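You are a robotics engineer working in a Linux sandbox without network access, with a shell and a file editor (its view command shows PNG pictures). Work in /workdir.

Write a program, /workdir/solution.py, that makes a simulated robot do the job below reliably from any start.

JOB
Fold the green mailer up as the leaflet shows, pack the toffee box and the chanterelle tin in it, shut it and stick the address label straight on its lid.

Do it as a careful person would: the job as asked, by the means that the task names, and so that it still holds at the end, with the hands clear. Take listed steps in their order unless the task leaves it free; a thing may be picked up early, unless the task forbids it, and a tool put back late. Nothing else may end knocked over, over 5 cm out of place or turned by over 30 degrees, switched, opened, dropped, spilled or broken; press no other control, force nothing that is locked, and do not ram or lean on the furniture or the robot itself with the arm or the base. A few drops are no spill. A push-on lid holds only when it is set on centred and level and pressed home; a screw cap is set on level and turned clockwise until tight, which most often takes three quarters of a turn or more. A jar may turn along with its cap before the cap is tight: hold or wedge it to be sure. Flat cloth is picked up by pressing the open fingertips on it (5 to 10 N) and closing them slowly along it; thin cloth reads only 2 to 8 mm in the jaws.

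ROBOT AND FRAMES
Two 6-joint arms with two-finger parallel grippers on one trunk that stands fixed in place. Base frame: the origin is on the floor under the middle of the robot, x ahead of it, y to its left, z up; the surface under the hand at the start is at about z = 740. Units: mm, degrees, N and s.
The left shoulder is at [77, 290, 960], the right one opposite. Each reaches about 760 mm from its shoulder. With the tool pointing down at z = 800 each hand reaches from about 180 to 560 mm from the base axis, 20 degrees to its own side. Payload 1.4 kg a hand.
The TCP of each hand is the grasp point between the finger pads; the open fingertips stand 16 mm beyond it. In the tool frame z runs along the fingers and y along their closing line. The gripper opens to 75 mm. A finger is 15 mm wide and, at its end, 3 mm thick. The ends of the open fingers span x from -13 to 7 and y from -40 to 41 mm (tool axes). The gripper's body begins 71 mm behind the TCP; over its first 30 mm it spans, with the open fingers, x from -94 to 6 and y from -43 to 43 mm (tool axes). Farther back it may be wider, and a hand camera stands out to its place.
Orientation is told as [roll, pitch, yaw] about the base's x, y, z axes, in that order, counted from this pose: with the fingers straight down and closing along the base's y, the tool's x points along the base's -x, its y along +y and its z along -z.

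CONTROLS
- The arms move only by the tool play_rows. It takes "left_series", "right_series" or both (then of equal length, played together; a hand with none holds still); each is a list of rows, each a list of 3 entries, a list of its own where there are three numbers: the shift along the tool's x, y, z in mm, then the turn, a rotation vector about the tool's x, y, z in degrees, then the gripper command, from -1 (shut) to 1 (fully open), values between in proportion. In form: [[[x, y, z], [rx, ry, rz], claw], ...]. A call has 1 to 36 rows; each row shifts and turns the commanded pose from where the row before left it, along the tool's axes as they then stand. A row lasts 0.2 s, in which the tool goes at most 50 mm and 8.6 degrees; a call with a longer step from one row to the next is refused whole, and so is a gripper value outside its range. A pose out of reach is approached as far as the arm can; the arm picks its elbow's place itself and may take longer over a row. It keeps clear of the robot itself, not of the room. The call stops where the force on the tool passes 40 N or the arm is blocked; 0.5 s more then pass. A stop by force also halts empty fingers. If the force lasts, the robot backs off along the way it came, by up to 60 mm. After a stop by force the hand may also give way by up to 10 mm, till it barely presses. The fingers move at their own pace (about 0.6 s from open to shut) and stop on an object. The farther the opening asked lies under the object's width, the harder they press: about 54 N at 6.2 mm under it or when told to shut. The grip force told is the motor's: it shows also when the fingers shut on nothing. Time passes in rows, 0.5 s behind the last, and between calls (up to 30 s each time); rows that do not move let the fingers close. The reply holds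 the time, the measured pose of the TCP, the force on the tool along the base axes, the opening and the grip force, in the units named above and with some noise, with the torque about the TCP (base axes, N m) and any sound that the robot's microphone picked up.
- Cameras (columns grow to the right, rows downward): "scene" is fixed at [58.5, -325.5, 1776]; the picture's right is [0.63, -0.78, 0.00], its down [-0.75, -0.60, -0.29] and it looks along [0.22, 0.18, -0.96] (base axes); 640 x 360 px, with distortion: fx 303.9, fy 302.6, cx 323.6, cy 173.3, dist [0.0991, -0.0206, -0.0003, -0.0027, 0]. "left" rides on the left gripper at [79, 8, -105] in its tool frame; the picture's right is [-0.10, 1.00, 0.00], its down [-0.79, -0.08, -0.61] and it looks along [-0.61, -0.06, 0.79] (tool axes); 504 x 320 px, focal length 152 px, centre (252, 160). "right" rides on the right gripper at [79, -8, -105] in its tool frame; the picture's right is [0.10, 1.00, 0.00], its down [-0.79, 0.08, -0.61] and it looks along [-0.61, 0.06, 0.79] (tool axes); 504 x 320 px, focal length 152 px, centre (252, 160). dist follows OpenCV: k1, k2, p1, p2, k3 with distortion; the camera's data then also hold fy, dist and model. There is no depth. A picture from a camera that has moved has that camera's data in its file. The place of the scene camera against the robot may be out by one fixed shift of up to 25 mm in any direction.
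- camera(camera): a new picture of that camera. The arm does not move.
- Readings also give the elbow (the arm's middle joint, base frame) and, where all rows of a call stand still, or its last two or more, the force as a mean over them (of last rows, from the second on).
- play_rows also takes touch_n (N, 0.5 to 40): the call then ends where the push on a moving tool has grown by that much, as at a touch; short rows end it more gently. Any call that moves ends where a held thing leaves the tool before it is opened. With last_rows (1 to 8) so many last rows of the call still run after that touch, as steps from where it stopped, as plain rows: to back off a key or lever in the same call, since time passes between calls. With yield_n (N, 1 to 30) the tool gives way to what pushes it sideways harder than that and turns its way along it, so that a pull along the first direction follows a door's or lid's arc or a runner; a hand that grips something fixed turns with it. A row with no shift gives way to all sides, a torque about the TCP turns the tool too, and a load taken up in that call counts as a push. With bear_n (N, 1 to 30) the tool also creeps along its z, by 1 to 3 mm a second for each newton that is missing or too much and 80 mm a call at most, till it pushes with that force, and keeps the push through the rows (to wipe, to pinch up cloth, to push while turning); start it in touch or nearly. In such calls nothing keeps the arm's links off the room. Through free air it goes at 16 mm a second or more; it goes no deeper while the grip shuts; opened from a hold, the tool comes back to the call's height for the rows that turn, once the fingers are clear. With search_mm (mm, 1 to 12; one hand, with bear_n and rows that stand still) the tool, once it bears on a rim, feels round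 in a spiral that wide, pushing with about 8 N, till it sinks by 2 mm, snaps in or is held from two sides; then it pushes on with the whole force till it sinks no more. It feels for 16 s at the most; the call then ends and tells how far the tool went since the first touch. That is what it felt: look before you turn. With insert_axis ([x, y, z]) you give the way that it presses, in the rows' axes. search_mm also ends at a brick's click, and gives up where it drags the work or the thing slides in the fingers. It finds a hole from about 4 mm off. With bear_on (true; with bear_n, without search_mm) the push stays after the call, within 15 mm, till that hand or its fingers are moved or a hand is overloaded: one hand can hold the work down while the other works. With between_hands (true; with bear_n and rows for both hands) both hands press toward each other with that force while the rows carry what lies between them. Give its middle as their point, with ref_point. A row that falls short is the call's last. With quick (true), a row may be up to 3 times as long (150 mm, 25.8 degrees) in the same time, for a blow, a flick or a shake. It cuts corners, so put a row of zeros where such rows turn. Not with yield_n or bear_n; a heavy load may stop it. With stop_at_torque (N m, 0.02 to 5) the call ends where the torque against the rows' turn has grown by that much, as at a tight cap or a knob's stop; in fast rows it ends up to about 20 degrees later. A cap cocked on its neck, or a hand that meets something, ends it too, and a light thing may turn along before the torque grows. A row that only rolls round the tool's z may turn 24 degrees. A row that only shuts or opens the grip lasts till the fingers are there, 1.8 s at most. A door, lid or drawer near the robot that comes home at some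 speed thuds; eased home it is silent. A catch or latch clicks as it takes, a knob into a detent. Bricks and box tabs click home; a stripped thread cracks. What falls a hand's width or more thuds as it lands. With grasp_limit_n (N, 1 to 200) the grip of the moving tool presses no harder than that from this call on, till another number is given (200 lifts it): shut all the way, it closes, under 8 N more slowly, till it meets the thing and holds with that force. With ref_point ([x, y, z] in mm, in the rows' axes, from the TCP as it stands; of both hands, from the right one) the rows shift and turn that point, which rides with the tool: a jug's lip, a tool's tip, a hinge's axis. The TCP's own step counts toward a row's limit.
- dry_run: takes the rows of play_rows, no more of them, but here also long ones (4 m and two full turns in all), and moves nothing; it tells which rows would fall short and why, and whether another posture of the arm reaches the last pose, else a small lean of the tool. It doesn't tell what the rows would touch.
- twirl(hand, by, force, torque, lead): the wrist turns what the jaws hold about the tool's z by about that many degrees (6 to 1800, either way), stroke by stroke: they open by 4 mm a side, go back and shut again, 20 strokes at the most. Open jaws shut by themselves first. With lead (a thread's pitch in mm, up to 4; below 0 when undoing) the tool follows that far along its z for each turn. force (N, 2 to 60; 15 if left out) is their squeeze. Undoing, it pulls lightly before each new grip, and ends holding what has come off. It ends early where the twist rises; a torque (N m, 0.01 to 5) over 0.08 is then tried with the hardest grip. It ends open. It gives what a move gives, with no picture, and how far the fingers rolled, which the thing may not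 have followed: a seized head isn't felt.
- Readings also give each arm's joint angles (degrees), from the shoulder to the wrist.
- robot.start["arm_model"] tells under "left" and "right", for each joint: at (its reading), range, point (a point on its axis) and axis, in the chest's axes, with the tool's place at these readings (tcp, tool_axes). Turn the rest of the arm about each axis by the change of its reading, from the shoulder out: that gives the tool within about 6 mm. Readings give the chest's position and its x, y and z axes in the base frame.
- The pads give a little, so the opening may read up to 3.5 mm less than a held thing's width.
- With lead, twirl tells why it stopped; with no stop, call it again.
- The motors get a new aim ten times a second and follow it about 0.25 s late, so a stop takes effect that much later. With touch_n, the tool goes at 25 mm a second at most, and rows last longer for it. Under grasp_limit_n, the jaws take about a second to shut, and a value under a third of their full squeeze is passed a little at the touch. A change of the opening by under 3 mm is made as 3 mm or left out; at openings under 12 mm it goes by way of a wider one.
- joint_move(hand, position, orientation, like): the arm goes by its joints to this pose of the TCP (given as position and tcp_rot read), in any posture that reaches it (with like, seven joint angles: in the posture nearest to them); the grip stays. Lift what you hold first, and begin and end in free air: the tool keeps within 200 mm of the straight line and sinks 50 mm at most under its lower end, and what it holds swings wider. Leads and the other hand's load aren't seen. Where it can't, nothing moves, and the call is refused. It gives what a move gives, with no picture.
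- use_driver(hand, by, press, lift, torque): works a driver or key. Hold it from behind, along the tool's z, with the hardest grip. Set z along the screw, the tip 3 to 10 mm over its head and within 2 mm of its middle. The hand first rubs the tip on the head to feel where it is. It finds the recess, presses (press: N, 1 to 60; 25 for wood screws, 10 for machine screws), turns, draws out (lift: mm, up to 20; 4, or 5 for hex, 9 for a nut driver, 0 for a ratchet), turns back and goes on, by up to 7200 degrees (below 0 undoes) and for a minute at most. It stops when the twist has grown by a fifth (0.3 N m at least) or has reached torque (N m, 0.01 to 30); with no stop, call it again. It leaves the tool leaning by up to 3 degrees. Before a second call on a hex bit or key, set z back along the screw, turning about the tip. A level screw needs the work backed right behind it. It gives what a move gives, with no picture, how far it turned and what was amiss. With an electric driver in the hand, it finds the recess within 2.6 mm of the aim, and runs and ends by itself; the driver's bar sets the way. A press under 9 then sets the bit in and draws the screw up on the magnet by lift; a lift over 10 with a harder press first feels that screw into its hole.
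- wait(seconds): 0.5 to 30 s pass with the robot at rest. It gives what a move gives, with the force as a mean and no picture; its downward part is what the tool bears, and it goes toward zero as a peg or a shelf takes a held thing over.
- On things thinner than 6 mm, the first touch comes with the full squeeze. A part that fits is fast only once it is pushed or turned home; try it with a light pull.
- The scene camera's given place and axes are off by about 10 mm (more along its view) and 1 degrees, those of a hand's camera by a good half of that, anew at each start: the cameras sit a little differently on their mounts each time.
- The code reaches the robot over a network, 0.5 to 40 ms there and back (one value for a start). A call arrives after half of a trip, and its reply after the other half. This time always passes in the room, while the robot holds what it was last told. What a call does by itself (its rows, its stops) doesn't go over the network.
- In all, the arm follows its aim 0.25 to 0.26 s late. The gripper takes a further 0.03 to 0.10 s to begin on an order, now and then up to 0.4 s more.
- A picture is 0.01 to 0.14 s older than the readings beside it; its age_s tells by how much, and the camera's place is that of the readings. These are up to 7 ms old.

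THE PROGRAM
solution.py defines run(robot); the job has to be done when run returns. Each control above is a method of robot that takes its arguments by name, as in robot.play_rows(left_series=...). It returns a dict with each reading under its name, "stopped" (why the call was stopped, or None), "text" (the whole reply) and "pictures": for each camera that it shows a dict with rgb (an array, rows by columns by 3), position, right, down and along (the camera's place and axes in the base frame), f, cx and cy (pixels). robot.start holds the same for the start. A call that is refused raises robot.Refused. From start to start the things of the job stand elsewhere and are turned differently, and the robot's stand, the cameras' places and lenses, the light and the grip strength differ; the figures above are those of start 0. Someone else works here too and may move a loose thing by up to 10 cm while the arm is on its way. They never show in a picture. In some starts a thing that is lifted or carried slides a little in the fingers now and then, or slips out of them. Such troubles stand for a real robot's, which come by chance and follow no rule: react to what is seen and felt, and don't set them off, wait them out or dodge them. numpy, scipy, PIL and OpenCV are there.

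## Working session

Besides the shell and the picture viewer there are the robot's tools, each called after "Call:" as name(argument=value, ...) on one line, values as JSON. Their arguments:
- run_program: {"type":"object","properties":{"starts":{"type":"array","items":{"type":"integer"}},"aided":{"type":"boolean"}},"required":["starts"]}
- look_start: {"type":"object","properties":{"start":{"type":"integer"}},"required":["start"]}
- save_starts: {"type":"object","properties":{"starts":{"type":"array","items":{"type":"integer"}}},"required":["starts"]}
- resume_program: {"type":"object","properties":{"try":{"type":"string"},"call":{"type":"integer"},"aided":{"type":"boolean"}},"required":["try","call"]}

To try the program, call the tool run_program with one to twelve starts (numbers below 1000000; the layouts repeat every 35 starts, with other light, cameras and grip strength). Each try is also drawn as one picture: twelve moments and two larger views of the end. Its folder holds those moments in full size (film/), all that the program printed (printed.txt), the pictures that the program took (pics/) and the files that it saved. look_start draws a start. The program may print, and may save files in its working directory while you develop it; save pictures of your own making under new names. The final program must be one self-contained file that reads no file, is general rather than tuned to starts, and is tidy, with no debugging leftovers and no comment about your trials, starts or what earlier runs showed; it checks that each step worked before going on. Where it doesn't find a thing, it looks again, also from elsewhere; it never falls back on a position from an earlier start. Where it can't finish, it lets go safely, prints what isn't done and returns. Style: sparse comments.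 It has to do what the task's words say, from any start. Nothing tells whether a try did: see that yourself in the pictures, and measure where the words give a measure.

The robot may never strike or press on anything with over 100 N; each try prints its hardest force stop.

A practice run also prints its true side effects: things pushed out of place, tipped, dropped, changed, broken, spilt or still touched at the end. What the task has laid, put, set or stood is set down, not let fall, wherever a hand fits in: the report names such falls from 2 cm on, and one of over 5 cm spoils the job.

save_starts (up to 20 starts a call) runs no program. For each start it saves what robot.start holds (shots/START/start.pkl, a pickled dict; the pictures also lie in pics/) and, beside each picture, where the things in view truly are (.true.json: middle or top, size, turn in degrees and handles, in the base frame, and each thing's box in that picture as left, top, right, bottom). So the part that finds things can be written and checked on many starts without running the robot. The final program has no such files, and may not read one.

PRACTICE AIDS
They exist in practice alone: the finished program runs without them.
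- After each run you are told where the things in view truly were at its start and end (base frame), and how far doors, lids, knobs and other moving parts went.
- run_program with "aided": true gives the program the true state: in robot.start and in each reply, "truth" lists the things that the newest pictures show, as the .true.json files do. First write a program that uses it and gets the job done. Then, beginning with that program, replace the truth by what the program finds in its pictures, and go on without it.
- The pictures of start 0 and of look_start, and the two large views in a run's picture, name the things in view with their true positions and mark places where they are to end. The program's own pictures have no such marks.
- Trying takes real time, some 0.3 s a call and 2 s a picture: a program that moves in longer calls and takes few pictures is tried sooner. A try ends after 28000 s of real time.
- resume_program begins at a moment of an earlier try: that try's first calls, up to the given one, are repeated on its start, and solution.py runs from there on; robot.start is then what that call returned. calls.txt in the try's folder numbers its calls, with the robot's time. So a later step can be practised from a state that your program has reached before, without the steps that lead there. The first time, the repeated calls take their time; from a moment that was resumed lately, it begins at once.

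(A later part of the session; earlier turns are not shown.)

```bash
cd /workdir; cat src/b_vision.py; cat /tmp/sum.py /tmp/tr.py
```

```text
# -------------------------------------------------------------- the mailer
# Its frame: origin under the middle of the floor, x toward the lid, y to the left.

HALF_DEPTH, HALF_WIDTH, WALL = 56.5, 93, 61
LID_DEPTH, LID_HALF_WIDTH, LID_HEIGHT = 110.5, 82.5, 64
TUCK_HINGE, TUCK = 228, 52


def mailer_panels():
    """name: (parent, point on the hinge, hinge axis, outline in the flat blank)"""
    def both(half):
        return half + [(x, -y) for x, y in half[::-1]]

    panels = {
        "floor": (None, None, None, both([(-56.5, 93), (56.5, 93)])),
        "front": ("floor", (-56.5, 0), Y, both([(-117.5, 90), (-56.5, 90)])),
        "back": ("floor", (56.5, 0), -Y, both([(56.5, 90), (117.5, 90)])),
        "lid": ("back", (117.5, 0), -Y, both([(117.5, 82.5), (228, 82.5)])),
        "tuck": ("lid", (228, 0), -Y, both([(228, 78), (262, 78), (271, 75.5), (277.5, 69), (280, 60)])),
    }
    ear = [(59, 90), (59, 140.5), (99.5, 140.5), (114.5, 115.5), (114.5, 90)]
    wing = [(119.5, 82.5), (122.5, 96), (129.5, 108), (144, 122.5), (163, 133), (201.5, 133), (218.5, 82.5)]
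    for hand, s in (("left ", 1), ("right ", -1)):
        for name, parent, hinge, outline in (
                ("front ear", "front", 90, [(-x, y) for x, y in ear]),
                ("back ear", "back", 90, ear),
                ("wing", "lid", 82.5, wing),
                ("outer", "floor", 93, [(-57, 93), (57, 93), (57, 154), (-57, 154)]),
                ("ridge", hand + "outer", 154, [(-53.5, 154), (53.5, 154), (53.5, 161), (-53.5, 161)]),
                ("inner", hand + "ridge", 161, [(-53.5, 161), (53.5, 161), (51.5, 220.5), (-51.5, 220.5)])):
            panels[hand + name] = (parent, (0, s * hinge), s * X, [(x, s * y) for x, y in outline])
    return panels


PANELS = mailer_panels()


def lifted(points, z):
    return np.c_[points, np.broadcast_to(z, len(points))].astype(float)


def border(outline, spacing=6):
    """Points along an outline, and its direction at each."""
    corners = np.array(outline, float)
    points, directions = [], []
    for a, b in zip(corners, np.roll(corners, -1, 0)):
        n = max(1, int(norm(b - a) / spacing))
        points.append(a + (b - a) * ((np.arange(n) + 0.5) / n)[:, None])
        directions.append(np.tile((b - a) / norm(b - a), (n, 1)))
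    return np.vstack(points), np.vstack(directions)


def interior(outline, spacing=24):
    corners = np.array(outline, np.float32)
    points = grid(*[np.linspace(a + 3, b - 3, int((b - a) / spacing) + 1) for a, b in zip(corners.min(0), corners.max(0))])
    return points[[cv2.pointPolygonTest(corners, tuple(map(float, p)), False) > 0 for p in points]]


BORDERS = {name: border(panel[3]) for name, panel in PANELS.items()}
INTERIORS = {name: interior(panel[3]) for name, panel in PANELS.items()}
SLABS = {name: np.vstack([lifted(panel[3], z) for z in (-1.5, 1.5)]) for name, panel in PANELS.items()}


def panel_frames(frame, folds):
    frames = {"floor": frame.sub((0, 0, 1.5))}
    for name, (parent, hinge, axis, _) in list(PANELS.items())[1:]:
        frames[name] = frames[parent]
        if folds.get(name):
            R, point = turn(axis, folds[name]), vec(*hinge, 0)
            frames[name] = Frame(frames[parent].world(point - R @ point), frames[parent].R @ R)
    return frames


def card_points(frame, folds, rim=True):
    return np.vstack([f.world(lifted(BORDERS[name][0][::2] if rim else INTERIORS[name], 0))
                      for name, f in panel_frames(frame, folds).items()])


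# ------------------------------------------------------------------ vision

class View:
    """A picture from a hand's camera."""

    def __init__(self, hands, arm):
        picture = hands.robot.camera(camera=arm.name)["pictures"][arm.name]
        told = camera_frame(picture)
        R = told.R @ arm.seat.R.T
        self.arm, self.joints = arm, arm.inverse(told.origin - R @ arm.seat.origin, R)[0]
        self.focal, self.centre = picture["f"], vec(picture["cx"], picture["cy"]) - 0.5
        self.rgb = cv2.GaussianBlur(picture["rgb"].astype(np.float32), (0, 0), 0.7)
        self.red = self.rgb[..., 0]
        self.size = vec(*self.red.shape[::-1])
        self.locate()
        self.hidden = cv2.dilate(self.paint(arm.hull()[:6] + hands.other(arm).hull()), np.ones((5, 5), np.uint8)) > 0
        # Colours are told against the table's, which takes out the light and the camera's cast.
        seen = self.rgb[~self.hidden & (self.paint([block([200, 620], [-450, 450], [TABLE])]) > 0)]
        if arm.table is not None:
            ratio = np.log((seen + 6) / (arm.table + 6))
            seen = seen[(np.ptp(ratio, axis=1) < 0.1) & (ratio[:, 0] > -0.5)]
        self.table = np.median(seen[seen[:, 0] >= np.percentile(seen[:, 0], 70)], axis=0) if len(seen) > 500 else arm.table
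        arm.table = self.table if arm.table is None else arm.table
        self.log = np.log((self.rgb + 6) / (self.table + 6))
        self.green = self.log[..., 1] - self.log[..., 0]
        self.card = np.where(self.green > 0.33, 1.0, np.where(self.red > 0.35 * self.table[0], -1.0, 0.0))
        self.card[self.hidden & (self.card < 0)] = 0

    def locate(self):
        hand = self.arm.true_pose(self.joints)
        seat, mount = self.arm.seat, self.arm.mount
        self.in_hand = Frame(seat.origin + mount[:3], turn(mount[3:]) @ seat.R)
        self.camera = Frame(hand.p + hand.R @ self.in_hand.origin, hand.R @ self.in_hand.R)

    def pixels(self, points, camera=None):
        q = (camera or self.camera).local(points)
        return q[..., :2] / np.maximum(q[..., 2:], 10) * self.focal + self.centre

    def on_plane(self, pixels, height):
        rays = lifted((pixels - self.centre) / self.focal, 1) @ self.camera.R.T
        return self.camera.origin + rays * (TABLE + height - self.camera.origin[2]) / np.minimum(rays[:, 2:], -0.05)

    @staticmethod
    def sample(image, pixels, order=1):
        return map_coordinates(image, [pixels[..., 1], pixels[..., 0]], order=order, cval=0)

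    def paint(self, parts, scale=1):
        """Mask of convex parts, each given by its corners."""
        mask = np.zeros((self.size[::-1] * scale).astype(int), np.uint8)
        for part in parts:
            if self.camera.local(part)[:, 2].max() > 20:
                corners = np.clip((self.pixels(part) + 0.5) * scale - 0.5, -9000, 9000) * 16
                cv2.fillConvexPoly(mask, cv2.convexHull(corners.astype(np.int32)), 1, shift=4)
        return mask

    def overlap(self, frame, folds):
        mask = self.paint([f.world(SLABS[name]) for name, f in panel_frames(frame, folds).items()])
        return self.card[mask > 0].sum()

    def silhouette(self, frames):
        """Points of the card's rim that stand against the background, with their normals in the picture."""
        mask = self.paint([f.world(SLABS[name]) for name, f in frames.items()], 2)
        points, normals = {}, [np.zeros((0, 2))]
        for name, (along, direction) in BORDERS.items():
            under, over, onward = (self.pixels(frames[name].world(lifted(p, z)))
                                   for p, z in ((along, -1.5), (along, 1.5), (along + direction, 1.5)))
            n = (onward - over)[:, ::-1] * (1, -1) / (norm(onward - over)[:, None] + 1e-9)
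            n *= np.sign(((over - over.mean(0)) * n).sum(1))[:, None]
            upper = ((over - under) * n).sum(1) > 0
            q = np.where(upper[:, None], over, under)
            good = (q > 3).all(1) & (q < self.size - 4).all(1) & (self.sample(self.hidden, q, 0) == 0)
            for distance in (-2.5, 1.2, 2.5, 4):
                good &= (self.sample(mask, (q + n * distance + 0.25) * 2) > 0) == (distance < 0)
            if good.any():
                points[name] = lifted(along, np.where(upper, 1.5, -1.5))[good]
                normals.append(n[good])
        return points, np.vstack(normals)

    def agrees(self, frames):
        """For each point of the card's rim, whether there is green inside it and none outside."""
        points, normals = self.silhouette(frames)
        q = self.pixels(np.vstack([np.zeros((0, 3))] + [frames[name].world(p) for name, p in points.items()]))
        return (self.sample(self.green, q - 3 * normals) > 0.33) & (self.sample(self.green, q + 3 * normals) < 0.33)

    def whiteness(self, label):
        """The share of a label's place that is white, as far as it is in sight."""
        q = self.pixels(label.world(block(np.arange(-25, 50, 5), np.arange(-30, 31, 5), [0])))
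        white = self.sample(self.red, q)[self.sample(~self.hidden, q, 0) > 0] > 0.55 * self.table[0]
        return white.sum() / max(len(white), 1)

    def edges(self, q, normals, reach, label=False):
        """How far along its normal the edge lies from each point, and whether one is there."""
        t = np.arange(-reach - 3, reach + 3.01, 0.5)
        line = q[:, None] + normals[:, None] * t[None, :, None]
        red = self.sample(self.red, line) / self.table[0]
        if label:
            inside, red = red[:, 2:-10] > 0.55, -red
        else:
            green = self.sample(self.green, line)
            inside = (green[:, 1:-11] > 0.33) & (green[:, 11:-1] < 0.3) & (red[:, 11:-1] > 0.42)
        rise, t = (red[:, 8:-4] - red[:, 4:-8]) * inside, t[6:-6]
        best = (np.minimum(rise, 0.33) * np.exp(-0.5 * (t / reach) ** 2) + rise * 0.02).argmax(1)
        weight = np.maximum(red[:, 7:-5] - red[:, 5:-7], 0) ** 2 * (np.abs(t - t[best][:, None]) <= 2)
        return (weight * t).sum(1) / (weight.sum(1) + 1e-9), rise[np.arange(len(q)), best] > 0.11


def fit_edges(match, start, spread, reaches):
    """Robust fit of a model to edges. match(x, reach) gives a projection function and the edges it met."""
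    x, spread = np.array(start, float), np.array(spread, float)
    for reach in reaches:
        project, distance, found = match(x, reach)
        if found.sum() < 8:
            return x, 0, 0
        here = project(x)
        J = np.array([(project(x + step) - here) / 0.05 for step in np.eye(len(x)) * 0.05]).T
        change = np.zeros(len(x))
        for i in range(8):
            error = distance - J @ change
            weight = found / (1 + (error / max(0.6, reach * 0.7 ** (i + 1))) ** 2)
            change = np.linalg.solve(J.T @ (J * weight[:, None]) + np.diag(4 / spread ** 2),
                                     J.T @ (weight * distance) - 4 * (x - start) / spread ** 2)
        x += change
    close = (found > 0) & (np.abs(error) < 1.5)
    return x, close.sum(), close.mean()


def card_matcher(views, state):
    """For fit_edges; state(x) gives the frames of the mailer's panels."""
    def match(x, reach):
        frames = state(x)
        rims = [(view, *view.silhouette(frames)) for view in views]
        rims = [rim for rim in rims if rim[1]]

        def pixels(x):
            frames = state(x)
            return [view.pixels(np.vstack([frames[name].world(p) for name, p in points.items()]))
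                    for view, points, _ in rims]

        def project(x):
            return np.concatenate([(q * rim[2]).sum(1) for q, rim in zip(pixels(x), rims)])

        met = [view.edges(q, normals, reach) for q, (view, _, normals) in zip(pixels(x), rims)]
        distance, found = np.hstack(met) if met else np.zeros((2, 0))
        return project, distance + 0.3, found
    return match


def search(maps, points, weights, xs, ys, headings):
    """The place, out of those given, where a pattern of weighted points best fits the views' maps."""
    places, best = lifted(grid(xs, ys), 0), (-np.inf, None)
    for heading in headings:
        placed = points @ turn(Z, heading).T + places[:, None]
        score = sum(view.sample(image, view.pixels(placed), 0) @ weights for view, image in maps)
        best = max(best, (score.max(), (*places[score.argmax(), :2], heading)))
    return np.array(best[1], float)


def search_near(maps, points, weights, near, shift, spin, steps):
    offsets = np.linspace(-1, 1, steps)
    return search(maps, points, weights, near[0] + shift * offsets, near[1] + shift * offsets,
                  near[2] + spin * offsets[::2])


def find_card(views, folds, near=None):
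    points = card_points(BASE, folds, rim=False)
    pattern = [(view, view.card) for view in views], points, np.ones(len(points))
    if near is None:
        near = search(*pattern, np.arange(240, 700, 20), np.arange(-300, 400, 20), range(-180, 180, 10))
    else:
        near = search_near(*pattern, near, 120, 40, 21)
    return search_near(*pattern, near, 20, 8, 13)


def fit_card(views, place, folds):
    """Place and fold angles from the edges, with the number and share of rim points that agree."""
    names = [name for name in folds if name.split()[-1] not in ("ridge", "inner")]

    def angles(x):
        return {**folds, **dict(zip(names, x[3:]))}

    match = card_matcher(views, lambda x: panel_frames(Frame.on_table(*x[:3]), angles(x)))
    x, count, _ = fit_edges(match, [*place, *(folds[name] for name in names)],
                            [12, 12, 5] + [7] * len(names), (12, 9, 6, 4, 3, 2))
    agree = np.concatenate([view.agrees(panel_frames(Frame.on_table(*x[:3]), angles(x))) for view in views])
    return x[:3], angles(x), count, agree.sum() / max(len(agree), 1)


def scan_fold(views, frame, folds, name, angles):
    """The angle of one fold that best covers the green; the expected one where the views cannot tell."""
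    def score(angle):
        cover = sum(view.overlap(frame, {**folds, name: angle}) for view in views)
        return cover - 1.5 * min(abs(angle - folds[name]), 40)
    return max([folds[name], *angles], key=score)


GOODS = {"toffee box": (110, 45, 18), "chanterelle tin": (90, 52, 18)}


def coloured(view, name):
    red, green, blue = np.moveaxis(view.log, -1, 0)
    if name == "toffee box":
        return (red - green > 0.35) & (red - blue > 0.2) & (green - blue < 0.3) & (red > -1.5)
    return (green - blue > 0.24) & (red - green > -0.03) & (red - green < 0.55) & (red > -0.9)


def find_good(views, name):
    """Its footprint is where the coloured outline, cast on its top and on the table, overlaps."""
    length, width, height = GOODS[name]
    best = (28, None)
    for view in views:
        mask = cv2.morphologyEx(coloured(view, name).astype(np.uint8), cv2.MORPH_CLOSE, np.ones((5, 5)))
        for contour in cv2.findContours(mask, cv2.RETR_EXTERNAL, cv2.CHAIN_APPROX_NONE)[0]:
            rim = contour[:, 0].astype(float)
            if len(rim) < 30 or (rim < 1).any() or (rim > view.size - 2).any():
                continue
            hull = cv2.convexHull(contour)[:, 0].astype(float)
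            area, shape = cv2.intersectConvexConvex(*(view.on_plane(hull, z)[:, :2].astype(np.float32) for z in (0, height)))
            if area < 0.6 * length * width:
                continue
            (x, y), (a, b), angle = cv2.minAreaRect(shape)
            error = abs(max(a, b) - length) + abs(min(a, b) - width) + norm(view.camera.origin - (x, y, TABLE)) / 40
            error += 5 * view.sample(view.hidden, rim, 0).any()
            if error < best[0] and 170 < x < 800 and -350 < y < 750:
                best = error, Frame.on_table(x, y, angle + 90 * (b > a))
    return best[1]


LABEL_LENGTH, LABEL_WIDTH, TAB, FEEDER_HEIGHT = 114, 76, 24, 75


def label_rim(inset):
    x, y = LABEL_LENGTH / 2 - inset, LABEL_WIDTH / 2 - inset
    return border([(-x, -y), (x, -y), (x, y), (-x, y)], 5)


def fit_label(views, frame_of, start, spread, beyond):
    """Fits the label's bright outline, from beyond on toward its far end, against a darker ground."""
    points, along = (a[label_rim(0)[0][:, 0] > beyond] for a in label_rim(0))
    points, outward = lifted(points, 0), lifted(along[:, ::-1] * (1, -1), 0)

    def match(x, reach):
        def pixels(x, p=points):
            return np.array([view.pixels(frame_of(x).world(p)) for view in views])
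        q = pixels(x)
        run = pixels(x, points + lifted(along, 0)) - q
        n = run[..., ::-1] * (1, -1) / norm(run)[..., None]
        n *= np.sign(((pixels(x, points + outward) - q) * n).sum(-1))[..., None]
        seen = np.array([(view.sample(~view.hidden, p, 0) > 0) for view, p in zip(views, q)])
        distance, found = np.hstack([view.edges(p[s], m[s], reach, True) for view, p, m, s in zip(views, q, n, seen)])
        return lambda x: (pixels(x) * n).sum(-1)[seen], distance, found
    return fit_edges(match, start, spread, (5, 4, 3, 2, 2))


def find_label(views):
    """The label's frame on the feeder, x pointing away from the tab; None if it is not seen."""
    inner, outer = label_rim(9)[0][::2], label_rim(-9)[0][::2]
    outer = outer[outer[:, 0] > -25]
    pattern = ([(view, np.where(view.hidden, 0, np.clip(view.red / view.table[0] * 5 - 3, -1, 1))) for view in views],
               lifted(np.vstack([inner, outer]), TABLE + FEEDER_HEIGHT),
               np.r_[np.full(len(inner), 1 / len(inner)), np.full(len(outer), -1 / len(outer))])
    near = search(*pattern, np.arange(190, 720, 9), np.arange(-600, -80, 9), range(-70, 71, 10))
    near = search_near(*pattern, near, 12, 9, 13)
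    place, count, share = fit_label(views, lambda x: Frame.on_table(*x, FEEDER_HEIGHT), near, (8, 8, 5), -28)
    return Frame.on_table(*place, FEEDER_HEIGHT) if count > 30 and share > 0.7 else None


def table_edges(views):
    """The near and left edges (normal, offset) of what has the table's colour in most sightings."""
    xs, ys = np.arange(120, 560, 12), np.arange(-500, 800, 12)
    spots = lifted(grid(xs, ys), TABLE)
    votes = np.zeros((2, len(spots)))
    for view in views:
        level = view.log.mean(2)
        plain = (np.abs(view.log - level[..., None]).max(2) < 0.09) & (level > -0.3)
        q = view.pixels(spots)
        seen = (view.sample(~view.hidden, q, 0) > 0) & (norm(spots - view.camera.origin) < 600)
        votes += [seen * view.sample(plain, q, 0), seen]
    bare = (votes[0] > 0.7 * votes[1] + 0.5).reshape(len(xs), -1).astype(np.uint8)
    bare = cv2.morphologyEx(bare, cv2.MORPH_OPEN, np.ones((3, 3)))
    lines = ConvexHull(spots[bare.ravel() > 0, :2]).equations
    return lines[(lines[:, 0] < -0.9) | (lines[:, 1] > 0.9)]


def fingertips(views):
    """Pixels of both open fingertips: what stays dark in all of one hand's pictures."""
    light = np.max([view.rgb.max(2) / view.table.max() for view in views], axis=0)
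    tips = []
    for x, y in np.round(views[0].pixels(FINGER_CORNERS, views[0].in_hand)).astype(int):
        patch = cv2.resize(light[y - 22:y + 26, x - 20:x + 20], None, fx=4, fy=4, interpolation=cv2.INTER_CUBIC)
        dark = patch < (np.percentile(patch, 5) + np.percentile(patch, 70)) / 2
        labels = cv2.connectedComponents(dark.astype(np.uint8))[1]
        rows, columns = np.nonzero(labels == np.bincount(labels[dark]).argmax())
        apex = vec(columns[rows < rows.min() + 4].mean(), rows.min())
        tips.append((apex + 0.5) / 4 - 0.5 + (x - 20, y - 22))
    return np.array(tips)


FINGER_CORNERS = np.array([[4.5, -39.8, 0], [4.5, 39.8, 0]])


def calibrate(arms, views, place):
    """Fits joint offsets, camera mounts and the robot's stance to pictures of the flat blank."""
    own = [[view for view in views if view.arm is arm] for arm in arms]
    tips = np.concatenate([fingertips(group).ravel() for group in own])

    def state(x):
        for arm, errors in zip(arms, x[6:].reshape(2, 12)):
            arm.offsets, arm.mount = errors[:6], errors[6:]
            arm.stand = Frame(vec(0, 0, TABLE + x[3]) - turn(vec(*x[4:6], 0)) @ (Z * TABLE), turn(vec(*x[4:6], 0)))
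        for view in views:
            view.locate()
        return panel_frames(Frame.on_table(*x[:3]), {})

    def tip_pixels():
        return np.concatenate([g[0].pixels(FINGER_CORNERS, g[0].in_hand).ravel() for g in own])

    def match(x, reach):
        project, distance, found = card_matcher(views, state)(x, reach)
        return (lambda x: np.r_[project(x), tip_pixels()],
                np.r_[distance, tips - tip_pixels()], np.r_[found, np.full(len(tips), 30)])

    start = np.r_[place, 4, 0, 1, np.zeros(24)]
    spread = [30, 30, 8, 4, 0.4, 0.7] + [1.5, 1, 1, 3, 2, 3, 5, 5, 5, 0.5, 0.5, 0.5] * 2
    x, _, share = fit_edges(match, start, spread, (28, 22, 16, 12, 8, 5, 3, 2, 2))
    state(x)
    return x[:3], share


import sys,glob,re
A=sys.argv[1:]
D=sorted(glob.glob('/workdir/runs/*'))[-int(A[0]):] if len(A[0])<3 else [d for a in A for d in glob.glob(f'/workdir/runs/{a}*')]
for d in D:
    try: L=open(d+'/log.txt').read().split('\n')
    except: print(d,'no log'); continue
    ok=[l for l in L if l.startswith('##')]
    print('=====',d[14:],' '.join(l.split()[1]+l.split()[3] for l in ok),sum(int(l.split()[4][:-1]) for l in ok),'s')
    for l in L:
        if l.startswith('!!') or 'FAILED' in l or (l.startswith('  >') and 'heard: click' not in l): print('  ',l[:170])
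    if ok: print('  ',ok[-1][:230])
# trace: python3 /tmp/tr.py run from to  -> truth folds + hand tips per call
import sys; A=sys.argv[1:]; sys.argv=['x']; exec(open('/workdir/dev/ov.py').read())
d=rundir(A[0]); st,lg=pickle.load(open(d+'/rec.pk','rb')); n0=len(open(d+'/calls.txt').read().strip().split('\n'))-len(lg)
class R: truth={}
r=R(); r.truth={}
for t in st.get('truth',[]): r.truth[t['name'].replace('green mailer ','')]=t
for i,(n,k,rep) in enumerate(lg,n0+1):
    for t in rep.get('truth',[]): r.truth[t['name'].replace('green mailer ','')]=t
    if int(A[1])<=i<=int(A[2]) and n!='camera':
        M=Frame.on_table(*truth(r)); o=''
        for h in('left','right'):
            if n!='play_rows' or h+'_series' in k:
                Rm=Rotation.from_euler('xyz',rep[h+'_tcp_rot'],degrees=True).as_matrix()@POINTING_DOWN
                o+=f" {h[0]}{M.local(np.array(rep[h+'_position'])+Rm@TIP).round()} F{(np.array(rep[h+'_contact_force'])@M.R).round()} g{rep[h+'_finger_gap']}"
        print(i,n[:4],o,truth(r),tfolds(r),rep['stopped'] or '')
```

```bash
cd /workdir; python3 /tmp/sum.py 081; sed -n '/== 3/,$p' runs/081_start14/log.txt | cut -c1-200 | head -50
```

```text
===== 081_start4 0@27 1@33 2@71 3@96 4@114 5@133 6@184 953 s
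   !! [152] Setback: the wall's tabs did not click home.
   !! [184] Setback: the wall's tabs did not click home.
   ## 6 FAIL @184 294s [410. -42. -11.] fr89 ba80 li-34 tu10 lfe67 lbe82 lo10 lr57 li50 rfe77 rbe82  
===== 081_start0 0@27 1@33 2@72 3@123 488 s
     > 103 ['stopped in row 6 (left hand): the force on the tool passed its limit at 43 N (the readings are from after the stop); the commanded pose is now the measured one'
    [103] l FAILED off [-6.4  9.9  3.4] F [  0.  -6. -18.] felt [1. 1. 2.] gap 0.0
   !! [103] Setback: the left hand was stopped.
   !! [123] Setback: the mailer is not to be seen as it should be.
   ## 3 FAIL @123 188s [ 359. -125.   96.] fr84 ba61 li-18 tu12 lfe-4 rfe-4  
===== 081_start21 0@27 1@39 2@88 3@113 4@131 5@150 6@208 1021 s
   !! [167] Setback: the wall's tabs did not click home.
   !! [208] Setback: the wall's tabs did not click home.
   ## 6 FAIL @208 325s [390.  97.  -9.] fr89 ba81 li-39 tu9 lfe76 lbe77 lo15 lr44 li62 rfe78 rbe78  
===== 081_start2 0@27 1@63 2@94 281 s
     > 80 ['stopped in row 29 (right hand): the force on the tool passed its limit at 41 N (the readings are from after the stop); the commanded pose is now the measured on'
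    [80] l FAILED off [ 17.4 -12.1  -3.1] F [ 0.  0. -4.] felt [ 4. -2. -0.] gap 0.0
    [80] r FAILED off [ 91.8 -47.6  -0.8] F [ 0.  0. -4.] felt [ 2. -0. 14.] gap 0.0
   !! [80] Setback: the blank could not be moved.
     > 94 ['stopped in row 23 (right hand): the force on the tool passed its limit at 40 N (the readings are from after the stop); the commanded pose is now the measured on'
    [94] l FAILED off [33.4  6.5 -3.1] F [ 0.  0. -4.] felt [-3.  0. -1.] gap 0.0
    [94] r FAILED off [ 73.9 -35.7   0.4] F [ 0.  0. -4.] felt [ 5.  1. 16.] gap 9.8
   !! [94] Setback: the blank could not be moved.
   ## 2 FAIL @94 114s [422. -28. 123.]   
===== 081_start14 0@27 1@33 2@61 3@141 547 s
   !! [97] Setback: the back wall did not stay up.
   !! [141] Setback: the back wall did not stay up.
   ## 3 FAIL @141 322s [413.  16. 106.] fr82  
===== 081_start33 0@27 1@39 2@67 3@92 4@110 5@129 6@148 7@167 8@207 1021 s
   !! [185] Setback: the toffee box does not lie in the box.
   !! [207] Setback: the toffee box is not to be seen.
   ## 8 FAIL @207 101s [393. -89. -14.] fr89 ba89 li-42 tu10 lfe90 lbe90 lo90 lr79 li101 rfe90 rbe90 ro90 rr92 ri87  tof[ 0.  0. 12.]91 cha[-73. 400.   9.]68
===== 081_start29 0@27 1@33 2@76 258 s
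     > 61 ['stopped in row 5 (right hand): the force on the tool passed its limit at 53 N (the readings are from after the stop); the commanded pose is now the measured one'
    [61] r FAILED off [ -4.2 -39.7  41.4] F [-4. 10.  0.] felt [ 5.  5. 14.] gap 0.0
   !! [61] Setback: the right hand was stopped.
     > 76 ['stopped in row 4 (right hand): the force on the tool passed its limit at 51 N (the readings are from after the stop); the commanded pose is now the measured one'
    [76] r FAILED off [ -4.2 -37.4  40.8] F [-4. 10.  0.] felt [ 6.  6. 16.] gap 0.0
   !! [76] Setback: the right hand was stopped.
   ## 2 FAIL @76 157s [446.  -6. 107.] rbe1  
===== 081_start26 0@27 1@63 2@105 253 s
   !! [85] Setback: the mailer is not to be seen as it should be.
   !! [105] Setback: the mailer is not to be seen as it should be.
   ## 2 FAIL @105 103s [443.  33. -39.]   
== 3 raise the back wall
 [65] look True [415.  -3. 104.] d [-2. -1.  0.] err [  2. -18.  -2.] [(170, 0.88)] fr84/83
 [66] r  off [-2.8 -4.4 -7.2] F [ -0.   2. -22.] felt [-1. -2. 20.] gap 0.0
 [68] look True [415.  -5. 104.] d [-0. -1. -0.] err [  2. -20.  -2.] [(78, 0.69), (78, 0.7)] fr84/83
 [69] l  off [ 15.7 -30.5 -10.5] F [  3. -11.   0.] felt [-4.  1.  1.] gap 0.0
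 [72] look True [415.  -4. 104.] d [0. 0. 0.] err [  2. -19.  -2.] [(85, 0.68), (86, 0.68)] fr84/82
 [73] l  off [ 16.1 -29.6 -10.7] F [  3. -11.   0.] felt [-3.  1.  0.] gap 0.0
 [76] look True [415.  -4. 104.] d [1. 0. 0.] err [  2. -19.  -2.] [(85, 0.71), (83, 0.71)] fr84/82
 [77] l  off [ 16.3 -28.  -11.1] F [  3. -11.   0.] felt [-4.  2.  1.] gap 0.0
 [80] look True [416.  -4. 104.] d [ 0.  0. -0.] err [  3. -19.  -2.] [(81, 0.65), (82, 0.68)] fr84/82
 [81] l  off [ 16.7 -27.9  -9.1] F [  3. -11.   0.] felt [-2.  1.  1.] gap 0.0
 [86] look True [416.  -3. 103.] d [-0.  1. -0.] err [  3. -18.  -3.] [(185, 0.71), (184, 0.72)] fr85/82 tu2/0
 [87] r  off [ 0.4 -1.4 -5.6] F [ -0.   2. -22.] felt [-2. -4. 17.] gap 0.0
 [89] look True [414.  -3. 103.] d [-1.  0.  0.] err [  1. -18.  -3.] [(98, 0.74), (97, 0.73)] fr85/82 tu-1/0
 [91] l  off [  0.   16.1 -17.5] F [  1.  -6. -18.] felt [-4.  6. 11.] gap 0.0
 [97] look True [417.  -5. 104.] d [ 3. -2.  0.] err [  4. -20.  -2.] [(156, 0.55), (248, 0.85)] fr85/82 ba18/0 li-27/-0 tu11/0 lfe-2/-1 rfe-4/-1 lbe-12/0 rbe-16/0
!! [97] Setback: the back wall did not stay up.
 [105] look True [418.  -3. 104.] d [ 0.  2. -0.] err [  5. -18.  -2.] [(293, 0.94)] fr82/82 ba9/0 li-15/-0 tu7/0 lfe-4/-1 rfe-5/-1 lbe-12/0 rbe-11/0
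 [109] look True [415.  -3. 104.] d [-2.  0. -0.] err [  2. -18.  -2.] [(165, 0.86)] fr83/82 ba6/0 li-10/-0 tu7/0 lfe-4/-1 rfe-4/-1 lbe-8/0 rbe-6/0
 [110] r  off [ 0.  -3.1 -7.4] F [ -0.   2. -22.] felt [-1. -1. 20.] gap 0.0
 [112] look True [414.  -2. 103.] d [-1.  0. -0.] err [  1. -17.  -3.] [(73, 0.71), (73, 0.71)] fr83/82 ba0/-0 li-2/0 tu11/0 lfe-4/-1 rfe-4/-1 lbe-8/0 rbe-2/0
 [113] l  off [ 15.6 -29.  -10.2] F [  2. -11.   0.] felt [-3.  1.  1.] gap 0.0
 [116] look True [414.  -3. 103.] d [-0. -0.  0.] err [  1. -18.  -3.] [(75, 0.76), (75, 0.76)] fr83/82 ba-0/-0 li-1/0 tu11/0 lfe-4/-1 rfe-4/-1 lbe-8/0 rbe-1/0
 [117] l  off [ 16.6 -30.2 -10.6] F [  3. -11.   0.] felt [ 2. -0. -1.] gap 0.0
 [120] look True [414.  -3. 103.] d [-0. -0. -0.] err [  1. -18.  -3.] [(77, 0.77), (81, 0.65)] fr83/82 ba-0/-0 li-0/0 tu11/0 lfe-4/-1 rfe-4/-1 lbe-8/0 rbe-1/0
 [121] l  off [ 15.3 -30.7 -11. ] F [  3. -11.   0.] felt [-3.  2.  1.] gap 0.0
 [124] look True [414.  -3. 103.] d [ 0. -0.  0.] err [  1. -18.  -3.] [(71, 0.74), (73, 0.62)] fr83/82 ba-1/-0 li0/0 tu10/0 lfe-4/-1 rfe-4/-1 lbe-8/0 rbe-1/0
 [125] l  off [ 15.7 -29.8  -9.8] F [  3. -11.   0.] felt [-3.  2.  1.] gap 0.0
 [130] look True [415.  -3. 103.] d [ 1. -0.  0.] err [  2. -18.  -3.] [(182, 0.66), (185, 0.67)] fr85/82 ba0/-0 li1/0 tu-1/0 lfe-5/-1 rfe-3/-1 lbe-6/0 rbe-1/0
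 [131] r  off [ 2.6 -1.7 -5.4] F [ -0.   2. -22.] felt [ 3.  1. 16.] gap 0.0
 [133] look True [414.  -1. 103.] d [-1.  2. -0.] err [  1. -16.  -3.] [(94, 0.81)] fr85/82 ba0/-0 li2/0 tu-3/0 lfe-4/-1 rfe-2/-1 lbe-6/0 rbe-0/0
 [135] l  off [  0.8  15.3 -17. ] F [  1.  -6. -18.] felt [-3.  4.  5.] gap 0.0
 [141] look True [418.  -4. 104.] d [ 4. -2.  1.] err [  5. -20.  -2.] [(152, 0.54), (246, 0.87)] fr85/82 ba17/0 li-27/-0 tu9/0 lfe-2/-1 rfe-6/-1 lbe-13/0 rbe-15/0
!! [141] Setback: the back wall did not stay up.
## 3 FAIL @141 322s [413.  16. 106.] fr82  
```

```bash
cd /workdir; ls runs | tail -15; ls runs/081_start29 | head -30; cat runs/081_start29/log.txt | cut -c1-250 | head -40; cat dev/hooks.py; cat dev/ov.py
```

```text
074_start10
075_start10
076_start10
077_start10
078_start10
079_start10
080_start10
081_start0
081_start14
081_start2
081_start21
081_start26
081_start29
081_start33
081_start4
calls.txt
film
film.png
log.txt
look37.pk
look43.pk
look47.pk
look53.pk
look57.pk
look60.pk
look69.pk
look72.pk
look75.pk
pics
printed.txt
rec.pk
solution.py
step0.pk
step1.pk
== 0 find the mailer, the goods and the label
## 0 ok @27 74s [415. 198. -40.]   
{'walls': array([446.,  10., 110.]), 'right ears': array([434., 160.,   0.]), 'left side': array([434., 145.,   0.]), 'right side': array([386., 205.,   0.]), 'packing': array([374., 190.,   0.]), 'flaps': array([398., 100.,  15.]), 'shutting': array
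== 1 make room for folding
 [29] good cha True [354. 452.  59.] err [-20.   6.] 1
 [30] l  off [ 1.  -1.3 -3. ] F [ 0.  0. -7.] felt [-0.  1.  1.] gap 0.0
 [31] l  off [ 1.2 -4.4 -3.1] F [ 0.  0. -7.] felt [ 1. -0.  3.] gap 0.0
 [33] good cha True [347. 471.  59.] err [-21.   8.] 2
## 1 ok @33 27s [415. 198. -40.]   
== 2 raise the front wall
 [37] look True [404. 210. -38.] d [-0.  4. -0.] err [-11.  12.   2.] [(302, 0.88)] 
 [38] l  off [ 0.3 -0.7 -1.5] F [ 0.  0. -4.] felt [-4. -1.  1.] gap 0.0
 [38] r  off [ 1.   0.4 -1.5] F [ 0.  0. -4.] felt [-3. -3.  3.] gap 0.0
 [39] l  off [-2.8 13.7  1.2] F [ 0.  0. -4.] felt [-4.  4.  6.] gap 0.0
 [39] r  off [ -5.3 -11.1  -1.1] F [ 0.  0. -4.] felt [-0. -3.  4.] gap 0.0
 [40] l  off [-8.8 10.1  1.9] F [ 0.  0. -4.] felt [-5.  3.  2.] gap 0.0
 [40] r  off [  4.5 -11.9  -1.2] F [ 0.  0. -4.] felt [-3. -7.  6.] gap 0.0
 [43] look True [374. 122.  33.] d [ 2. -4. -0.] err [-7. 10.  3.] [(118, 0.8)] 
 [47] look True [374. 124.  31.] d [-1.  2. -1.] err [-7. 12.  1.] [(243, 0.84)] 
 [48] l  off [ 0.6 -0.7 -2.9] F [ 0.  0. -4.] felt [ 2. -0.  1.] gap 0.0
 [48] r  off [ 1.2  1.2 -2.3] F [ 0.  0. -4.] felt [2. 1. 0.] gap 0.0
 [49] l  off [-5.5  7.4 -0.5] F [ 0.  0. -4.] felt [-4.  4.  1.] gap 0.0
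 [49] r  off [ 1.5 -9.1 -0.2] F [ 0.  0. -4.] felt [-2. -4.  6.] gap 0.0
 [50] l  off [-12.8   9.9   0.6] F [ 0.  0. -4.] felt [-7.  4.  1.] gap 0.0
 [50] r  off [  6.7 -12.5  -0.3] F [ 0.  0. -4.] felt [-2. -6.  5.] gap 0.0
 [53] look True [439.   6. 110.] d [-7. -4. -0.] err [-7. 11.  3.] [(161, 0.76), (161, 0.76)] 
 [57] look True [442.   4. 109.] d [ 3. -2. -1.] err [-4.  9.  2.] [(173, 0.78), (174, 0.78)] 
 [58] l  off [-6.6  3.9 -6.1] F [  1.  -2. -22.] felt [-0.  1. 20.] gap 0.0
 [60] look True [442.   9. 109.] d [-0.  4.  0.] err [-4. 14.  2.] [(64, 0.87)] fr5/0
  > 61 ['stopped in row 5 (right hand): the force on the tool passed its limit at 53 N (the readings are from after the stop); the commanded pose is now the measured one']
 [61] r FAILED off [ -4.2 -39.7  41.4] F [-4. 10.  0.] felt [ 5.  5. 14.] gap 0.0
!! [61] Setback: the right hand was stopped.
 [69] look True [443.   8. 109.] d [ 1. -0.  0.] err [-3. 13.  2.] [(298, 0.86)] fr2/0
 [72] look True [442.   4. 109.] d [-1. -4. -1.] err [-4.  9.  2.] [(178, 0.75), (178, 0.74)] fr1/0
 [73] l  off [-8.9  6.9 -7.6] F [  1.  -2. -22.] felt [-0.  4. 24.] gap 0.0
 [75] look True [442.   8. 109.] d [-1.  4.  0.] err [-4. 13.  2.] [(66, 0.87)] fr8/0
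  > 76 ['stopped in row 4 (right hand): the force on the tool passed its limit at 51 N (the readings are from after the stop); the commanded pose is now the measured one']
 [76] r FAILED off [ -4.2 -37.4  40.8] F [-4. 10.  0.] felt [ 6.  6. 16.] gap 0.0
!! [76] Setback: the right hand was stopped.
## 2 FAIL @76 157s [446.  -6. 107.] rbe1  
import pickle,glob,time,os
np.set_printoptions(precision=1,suppress=True,linewidth=170)
class Rec:
    def __init__(s,robot,n=0):
        s.r=robot; s.n=n; s.Refused=robot.Refused; s.log=[]; s.truth={}
        s.start=dict(robot.start); s.note(s.start)
        if 'arm_model' not in s.start: s.start['arm_model']=pickle.load(open('/workdir/shots/10/start.pkl','rb'))['arm_model']
    def note(s,r):
        s.last=r
        s.seen={t['name'].replace('green mailer ',''):t for t in r.get('truth',[])}; s.truth.update(s.seen)
    def __getattr__(s,name):
        if name.startswith('__'): raise AttributeError(name)
        def call(**kw):
            r=getattr(s.r,name)(**kw); s.n+=1; s.note(r)
            s.log.append((name,kw,r))
            extra=[l for l in r['text'].split('\n') if l and not l.startswith(('clock','left_','right_','chest','left joints','right joints','stops so far'))]
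            if extra and name!='camera': log('  >',s.n,[e[:160] for e in extra])
            return r
        return call
    def save(s): pickle.dump((s.start,s.log),open('rec.pk','wb'))
class Replay:
    Refused=RuntimeError
    def __init__(s,run):
        s.start,s.log=pickle.load(open(run+'/rec.pk','rb')); s.i=0
    def __getattr__(s,name):
        def call(**kw):
            n,k,r=s.log[s.i]; s.i+=1; assert n==name,(n,name,s.i); return r
        return call
# overlay: python3 dev/ov.py run staterun call [call..]  (calls as numbered in log.txt: the look ends at that call). Uses truth + gauge.
import sys,glob,pickle,os; sys.path.insert(0,'/workdir'); os.chdir('/tmp/mock')
exec(open('/workdir/dev/harness.py').read())
def rundir(x): return sorted(glob.glob('/workdir/runs/*'))[-1] if x=='last' else glob.glob(f'/workdir/runs/{x}*')[0]
def load(run,call):
    """views and the Bench state saved at the look that ended at this call"""
    L=pickle.load(open(f'{rundir(run)}/look{call}.pk','rb')); V=[]
    for arm,q,rgb,hid,tab,f,c in L['views']:
        v=View.__new__(View); v.arm,v.joints,v.rgb,v.hidden,v.table,v.focal,v.centre=arm,q,rgb.astype(np.float32)+.5,hid,tab,f,c
        v.red=v.rgb[...,0]; v.size=vec(*v.red.shape[::-1]); v.locate(); v.log=np.log((v.rgb+6)/(tab+6)); v.green=v.log[...,1]-v.log[...,0]
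        v.card=np.where(v.green>.33,1.,np.where(v.red>.35*tab[0],-1.,0.)); v.card[hid&(v.card<0)]=0; V.append(v)
    L['views']=V; return L
def _fa():
    def from_above(self, image, points):
        q = self.pixels(points).astype(np.float32)
        q[self.sample(self.hidden, q, 0) > 0] = -9
        return cv2.remap(image, q[..., 0], q[..., 1], cv2.INTER_LINEAR, borderValue=(np.nan,) * 3)

    View.from_above=from_above
_fa()
def draw(v,place,folds):
    im=np.clip(v.rgb*1.2,0,255).astype(np.uint8)[:,:,::-1].copy(); im[v.hidden]//=2; im=cv2.resize(im,None,fx=2,fy=2)
    fr=panel_frames(Frame.on_table(*place),folds); pts,n=v.silhouette(fr)
    for name,p in pts.items():
        for q in (v.pixels(fr[name].world(p))+.5)*2: cv2.circle(im,tuple(map(int,q)),1,(0,0,255),-1)
    return im

if sys.argv[0].endswith('ov.py'):
    ims=[]
    for c in sys.argv[2:]:
        L=load(sys.argv[1],c); ims+=[cv2.putText(draw(v,L['place'],L['folds']),c+v.arm.name,(5,30),0,1,(0,255,255),2) for v in L['views']]
    ims+=[ims[0]*0]*(len(ims)%2); cv2.imwrite('/tmp/a.png',cv2.resize(np.vstack([np.hstack(ims[i:i+2]) for i in range(0,len(ims),2)]),None,fx=.55,fy=.55,interpolation=cv2.INTER_AREA))
```

```bash
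cd /workdir; ls runs/081_start29/film runs/081_start14/film; python3 /tmp/tr.py 081_start14 66 70; python3 /tmp/tr.py 081_start33 68 80;  python3 /tmp/tr.py 081_start4 72 84; python3 /tmp/tr.py 081_start0 73 106; cat dev/view.py
```

```text
runs/081_start14/film:
00_0s.png
01_17s.png
02_44s.png
03_66s.png
04_89s.png
05_104s.png
06_126s.png
07_141s.png
08_180s.png
09_214s.png
10_240s.png
11_285s.png

runs/081_start29/film:
00_0s.png
01_6s.png
02_18s.png
03_38s.png
04_50s.png
05_60s.png
06_79s.png
07_85s.png
08_98s.png
09_104s.png
10_117s.png
11_118s.png
66 play  r[170.  42.   1.] F[-2.  1. 20.] g0.0 [413.  15. 106.] fr83 
67 play  l[304.  35.  69.] F[-0. -2. -0.] g0.0 [413.  15. 106.] fr83 
69 play  l[252.  21.  26.] F[2. 4. 1.] g0.0 [413.  15. 106.] fr82 
70 play  l[306.  32.  67.] F[-1. -2. -1.] g0.0 [413.  15. 106.] fr82 
68 play  l[332.  82. 171.] F[ 0. -1. -1.] g74.9 [378. -81.  88.] fr85 lfe-9 rfe-9 
69 play  r[164.  30.  73.] F[-3.  3.  1.] g0.0 [378. -81.  88.] fr85 lfe-9 rfe-9 
72 play  r[163.  32.   2.] F[-6.  1. 24.] g0.0 [378. -81.  88.] fr85 lfe-9 rfe-9 
73 play  l[298.  26.  62.] F[1. 1. 1.] g0.0 [378. -81.  88.] fr85 lfe-9 rfe-9 
75 play  l[271.  26.  27.] F[11.  2.  0.] g0.0 [378. -81.  88.] fr85 tu28 lfe-9 rfe-9 
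76 wait  l[271.  26.  27.] F[9. 2. 2.] g0.0 r[163.  32.   2.] F[-5.  1. 25.] g0.0 [378. -81.  88.] fr85 tu28 lfe-9 rfe-9 
77 play  l[299.  27.  16.] F[-1. -2. -1.] g0.0 [378. -81.  88.] fr85 tu10 lfe-9 rfe-9 
78 play  r[160.  32.  87.] F[ 1. -1. -2.] g0.0 [378. -79.  88.] fr85 tu10 lfe-9 rfe-9 
79 play  r[-13.  36.  71.] F[-1.  1. -0.] g0.0 [378. -79.  88.] fr85 tu10 lfe-9 rfe-9 
72 play  l[330.  69. 173.] F[-1. -3.  1.] g75.0 [394. -75.  89.] fr84 lfe-7 rfe-7 
73 play  r[172.  32.  77.] F[-3.  4.  2.] g0.0 [394. -75.  89.] fr84 lfe-7 rfe-7 
76 play  r[172.  37.   4.] F[-2. -1. 20.] g0.0 [394. -75.  89.] fr84 lfe-7 rfe-7 
77 play  l[294.  33.  61.] F[1. 2. 1.] g0.0 [394. -74.  89.] fr84 lfe-7 rfe-7 
79 play  l[266.  34.  24.] F[12.  5.  3.] g0.0 [394. -75.  89.] fr84 tu29 lfe-7 rfe-7 
80 wait  l[265.  34.  24.] F[10. -0.  3.] g0.0 r[172.  37.   4.] F[-3. -1. 21.] g0.0 [394. -75.  89.] fr84 tu30 lfe-7 rfe-7 
81 play  l[295.  32.  16.] F[-1. -5. -2.] g0.0 [394. -75.  89.] fr84 tu11 lfe-7 rfe-7 
82 play  r[171.  36.  91.] F[ 2. -2. -2.] g0.0 [394. -74.  89.] fr84 tu11 lfe-7 rfe-7 
83 play  r[-4. 35. 76.] F[ 2. -3. -0.] g0.0 [394. -74.  89.] fr84 tu11 lfe-7 rfe-7 
73 play  l[338.  50. 174.] F[-3. -3.  0.] g74.9 [365. -61.  95.] fr84 lfe-4 rfe-4 
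74 play  r[177.  30.  74.] F[ 1. -2.  0.] g0.0 [365. -61.  95.] fr84 lfe-4 rfe-4 
77 play  r[174.  33.   4.] F[-2.  2. 21.] g0.0 [365. -61.  95.] fr84 lfe-4 rfe-4 
78 play  l[304.  33.  64.] F[1. 2. 1.] g0.0 [365. -61.  95.] fr84 lfe-4 rfe-4 
80 play  l[222.  57. 174.] F[-0. -3.  1.] g75.0 [365. -61.  95.] fr84 lfe-4 rfe-4 
82 play  l[301.  35.  64.] F[-0.  2.  2.] g0.0 [365. -61.  95.] fr84 lfe-4 rfe-4 
84 play  l[244.  25.  17.] F[ 3.  1. -0.] g0.0 [365. -61.  95.] fr84 tu3 lfe-4 rfe-4 
85 play  l[301.  36.  63.] F[ 1.  2. -1.] g0.0 [365. -61.  95.] fr84 tu3 lfe-4 rfe-4 
86 play  l[301.  36.  63.] F[-1. -0. -1.] g0.0 [365. -61.  95.] fr84 tu3 lfe-4 rfe-4 
88 play  l[218.  60. 174.] F[-0. -0. -1.] g74.6 [365. -61.  95.] fr84 tu3 lfe-4 rfe-4 
90 play  l[301.  36.  65.] F[-1.  0.  2.] g0.0 [365. -61.  95.] fr84 tu3 lfe-4 rfe-4 
92 play  l[274.  32.  28.] F[12.  2.  2.] g0.0 [365. -61.  95.] fr84 tu31 lfe-4 rfe-4 
93 wait  l[273.  32.  28.] F[10.  1.  2.] g0.0 r[174.  34.   4.] F[-2.  0. 20.] g0.0 [365. -61.  95.] fr84 tu32 lfe-4 rfe-4 
94 play  l[300.  35.  18.] F[-2. -2. -2.] g0.0 [365. -61.  95.] fr84 tu13 lfe-4 rfe-4 
95 play  r[170.  32.  89.] F[ 1. -2. -1.] g0.0 [364. -61.  95.] fr84 tu13 lfe-4 rfe-4 
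96 play  r[-8. 33. 72.] F[ 3. -4. -2.] g0.0 [364. -61.  95.] fr84 tu13 lfe-4 rfe-4 
99 play  r[-10.  34.   2.] F[-1. -0. 20.] g0.0 [364. -61.  95.] fr84 tu13 lfe-4 rfe-4 
100 play  l[301.  32.  45.] F[-1.  1. -0.] g0.0 [364. -61.  95.] fr84 tu13 lfe-4 rfe-4 
102 play  l[51. 31. 62.] F[ 2. -0.  2.] g0.0 [364. -61.  95.] fr84 ba96 li5 tu14 lfe-4 rfe-4 
103 play  l[48. 33. 26.] F[ 1. -1.  2.] g0.0 [364. -79.  97.] fr84 ba113 li-22 tu14 lfe-4 rfe-4 stopped in row 6 (left hand): the force on the tool passed its limit at 43 N (the readings are from after the stop); the commanded pose is now the measured one
104 play  l[58. 31. 21.] F[2. 0. 2.] g0.0 [365. -85.  98.] fr84 ba91 li-22 tu14 lfe-4 rfe-4 
105 play  l[97. 28. 78.] F[-2. -2. -3.] g0.0 [365. -85.  98.] fr84 ba80 li-16 tu12 lfe-4 rfe-4 
106 play  r[16. 32.  4.] F[ 0. -1.  4.] g0.0 [365. -85.  98.] fr84 ba80 li-16 tu12 lfe-4 rfe-4 
import sys,glob,cv2,numpy as np,pickle
# usage: view.py run scale cols item... ; item = file prefix in pics/ or pkl name, optional @x0,y0,x1,y1
run=sys.argv[1]
d=sorted(glob.glob('/workdir/runs/*'))[-1] if run=='last' else glob.glob(f'/workdir/runs/{int(run):03d}_*')[0]
sc=float(sys.argv[2]);cols=int(sys.argv[3]);ims=[]
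for it in sys.argv[4:]:
    crop=None
    if '@' in it: it,c=it.split('@');crop=[int(v) for v in c.split(',')]
    fs=sorted(glob.glob(f'{d}/{it}.pkl'),key=lambda f:__import__('os').path.getmtime(f)) or sorted(glob.glob(f'{d}/pics/{it}.png')) or sorted(glob.glob(f'{d}/{it}.png'))
    for f in fs:
        im=pickle.load(open(f,'rb'))['pic']['rgb'][:,:,::-1] if f.endswith('pkl') else cv2.imread(f)
        if crop: im=im[crop[1]:crop[3],crop[0]:crop[2]]
        im=cv2.resize(im,None,fx=sc,fy=sc,interpolation=cv2.INTER_CUBIC if sc>1 else cv2.INTER_AREA)
        cv2.putText(im,f.split('/')[-1][:-4],(3,14),0,0.5,(0,255,255),1); ims.append(im)
H=max(i.shape[0] for i in ims);W=max(i.shape[1] for i in ims)
out=np.zeros((H*((len(ims)+cols-1)//cols),W*cols,3),np.uint8)
for k,i in enumerate(ims): out[k//cols*H:k//cols*H+i.shape[0],k%cols*W:k%cols*W+i.shape[1]]=i
cv2.imwrite('/tmp/a.png',out);print(d,len(ims),out.shape)
```

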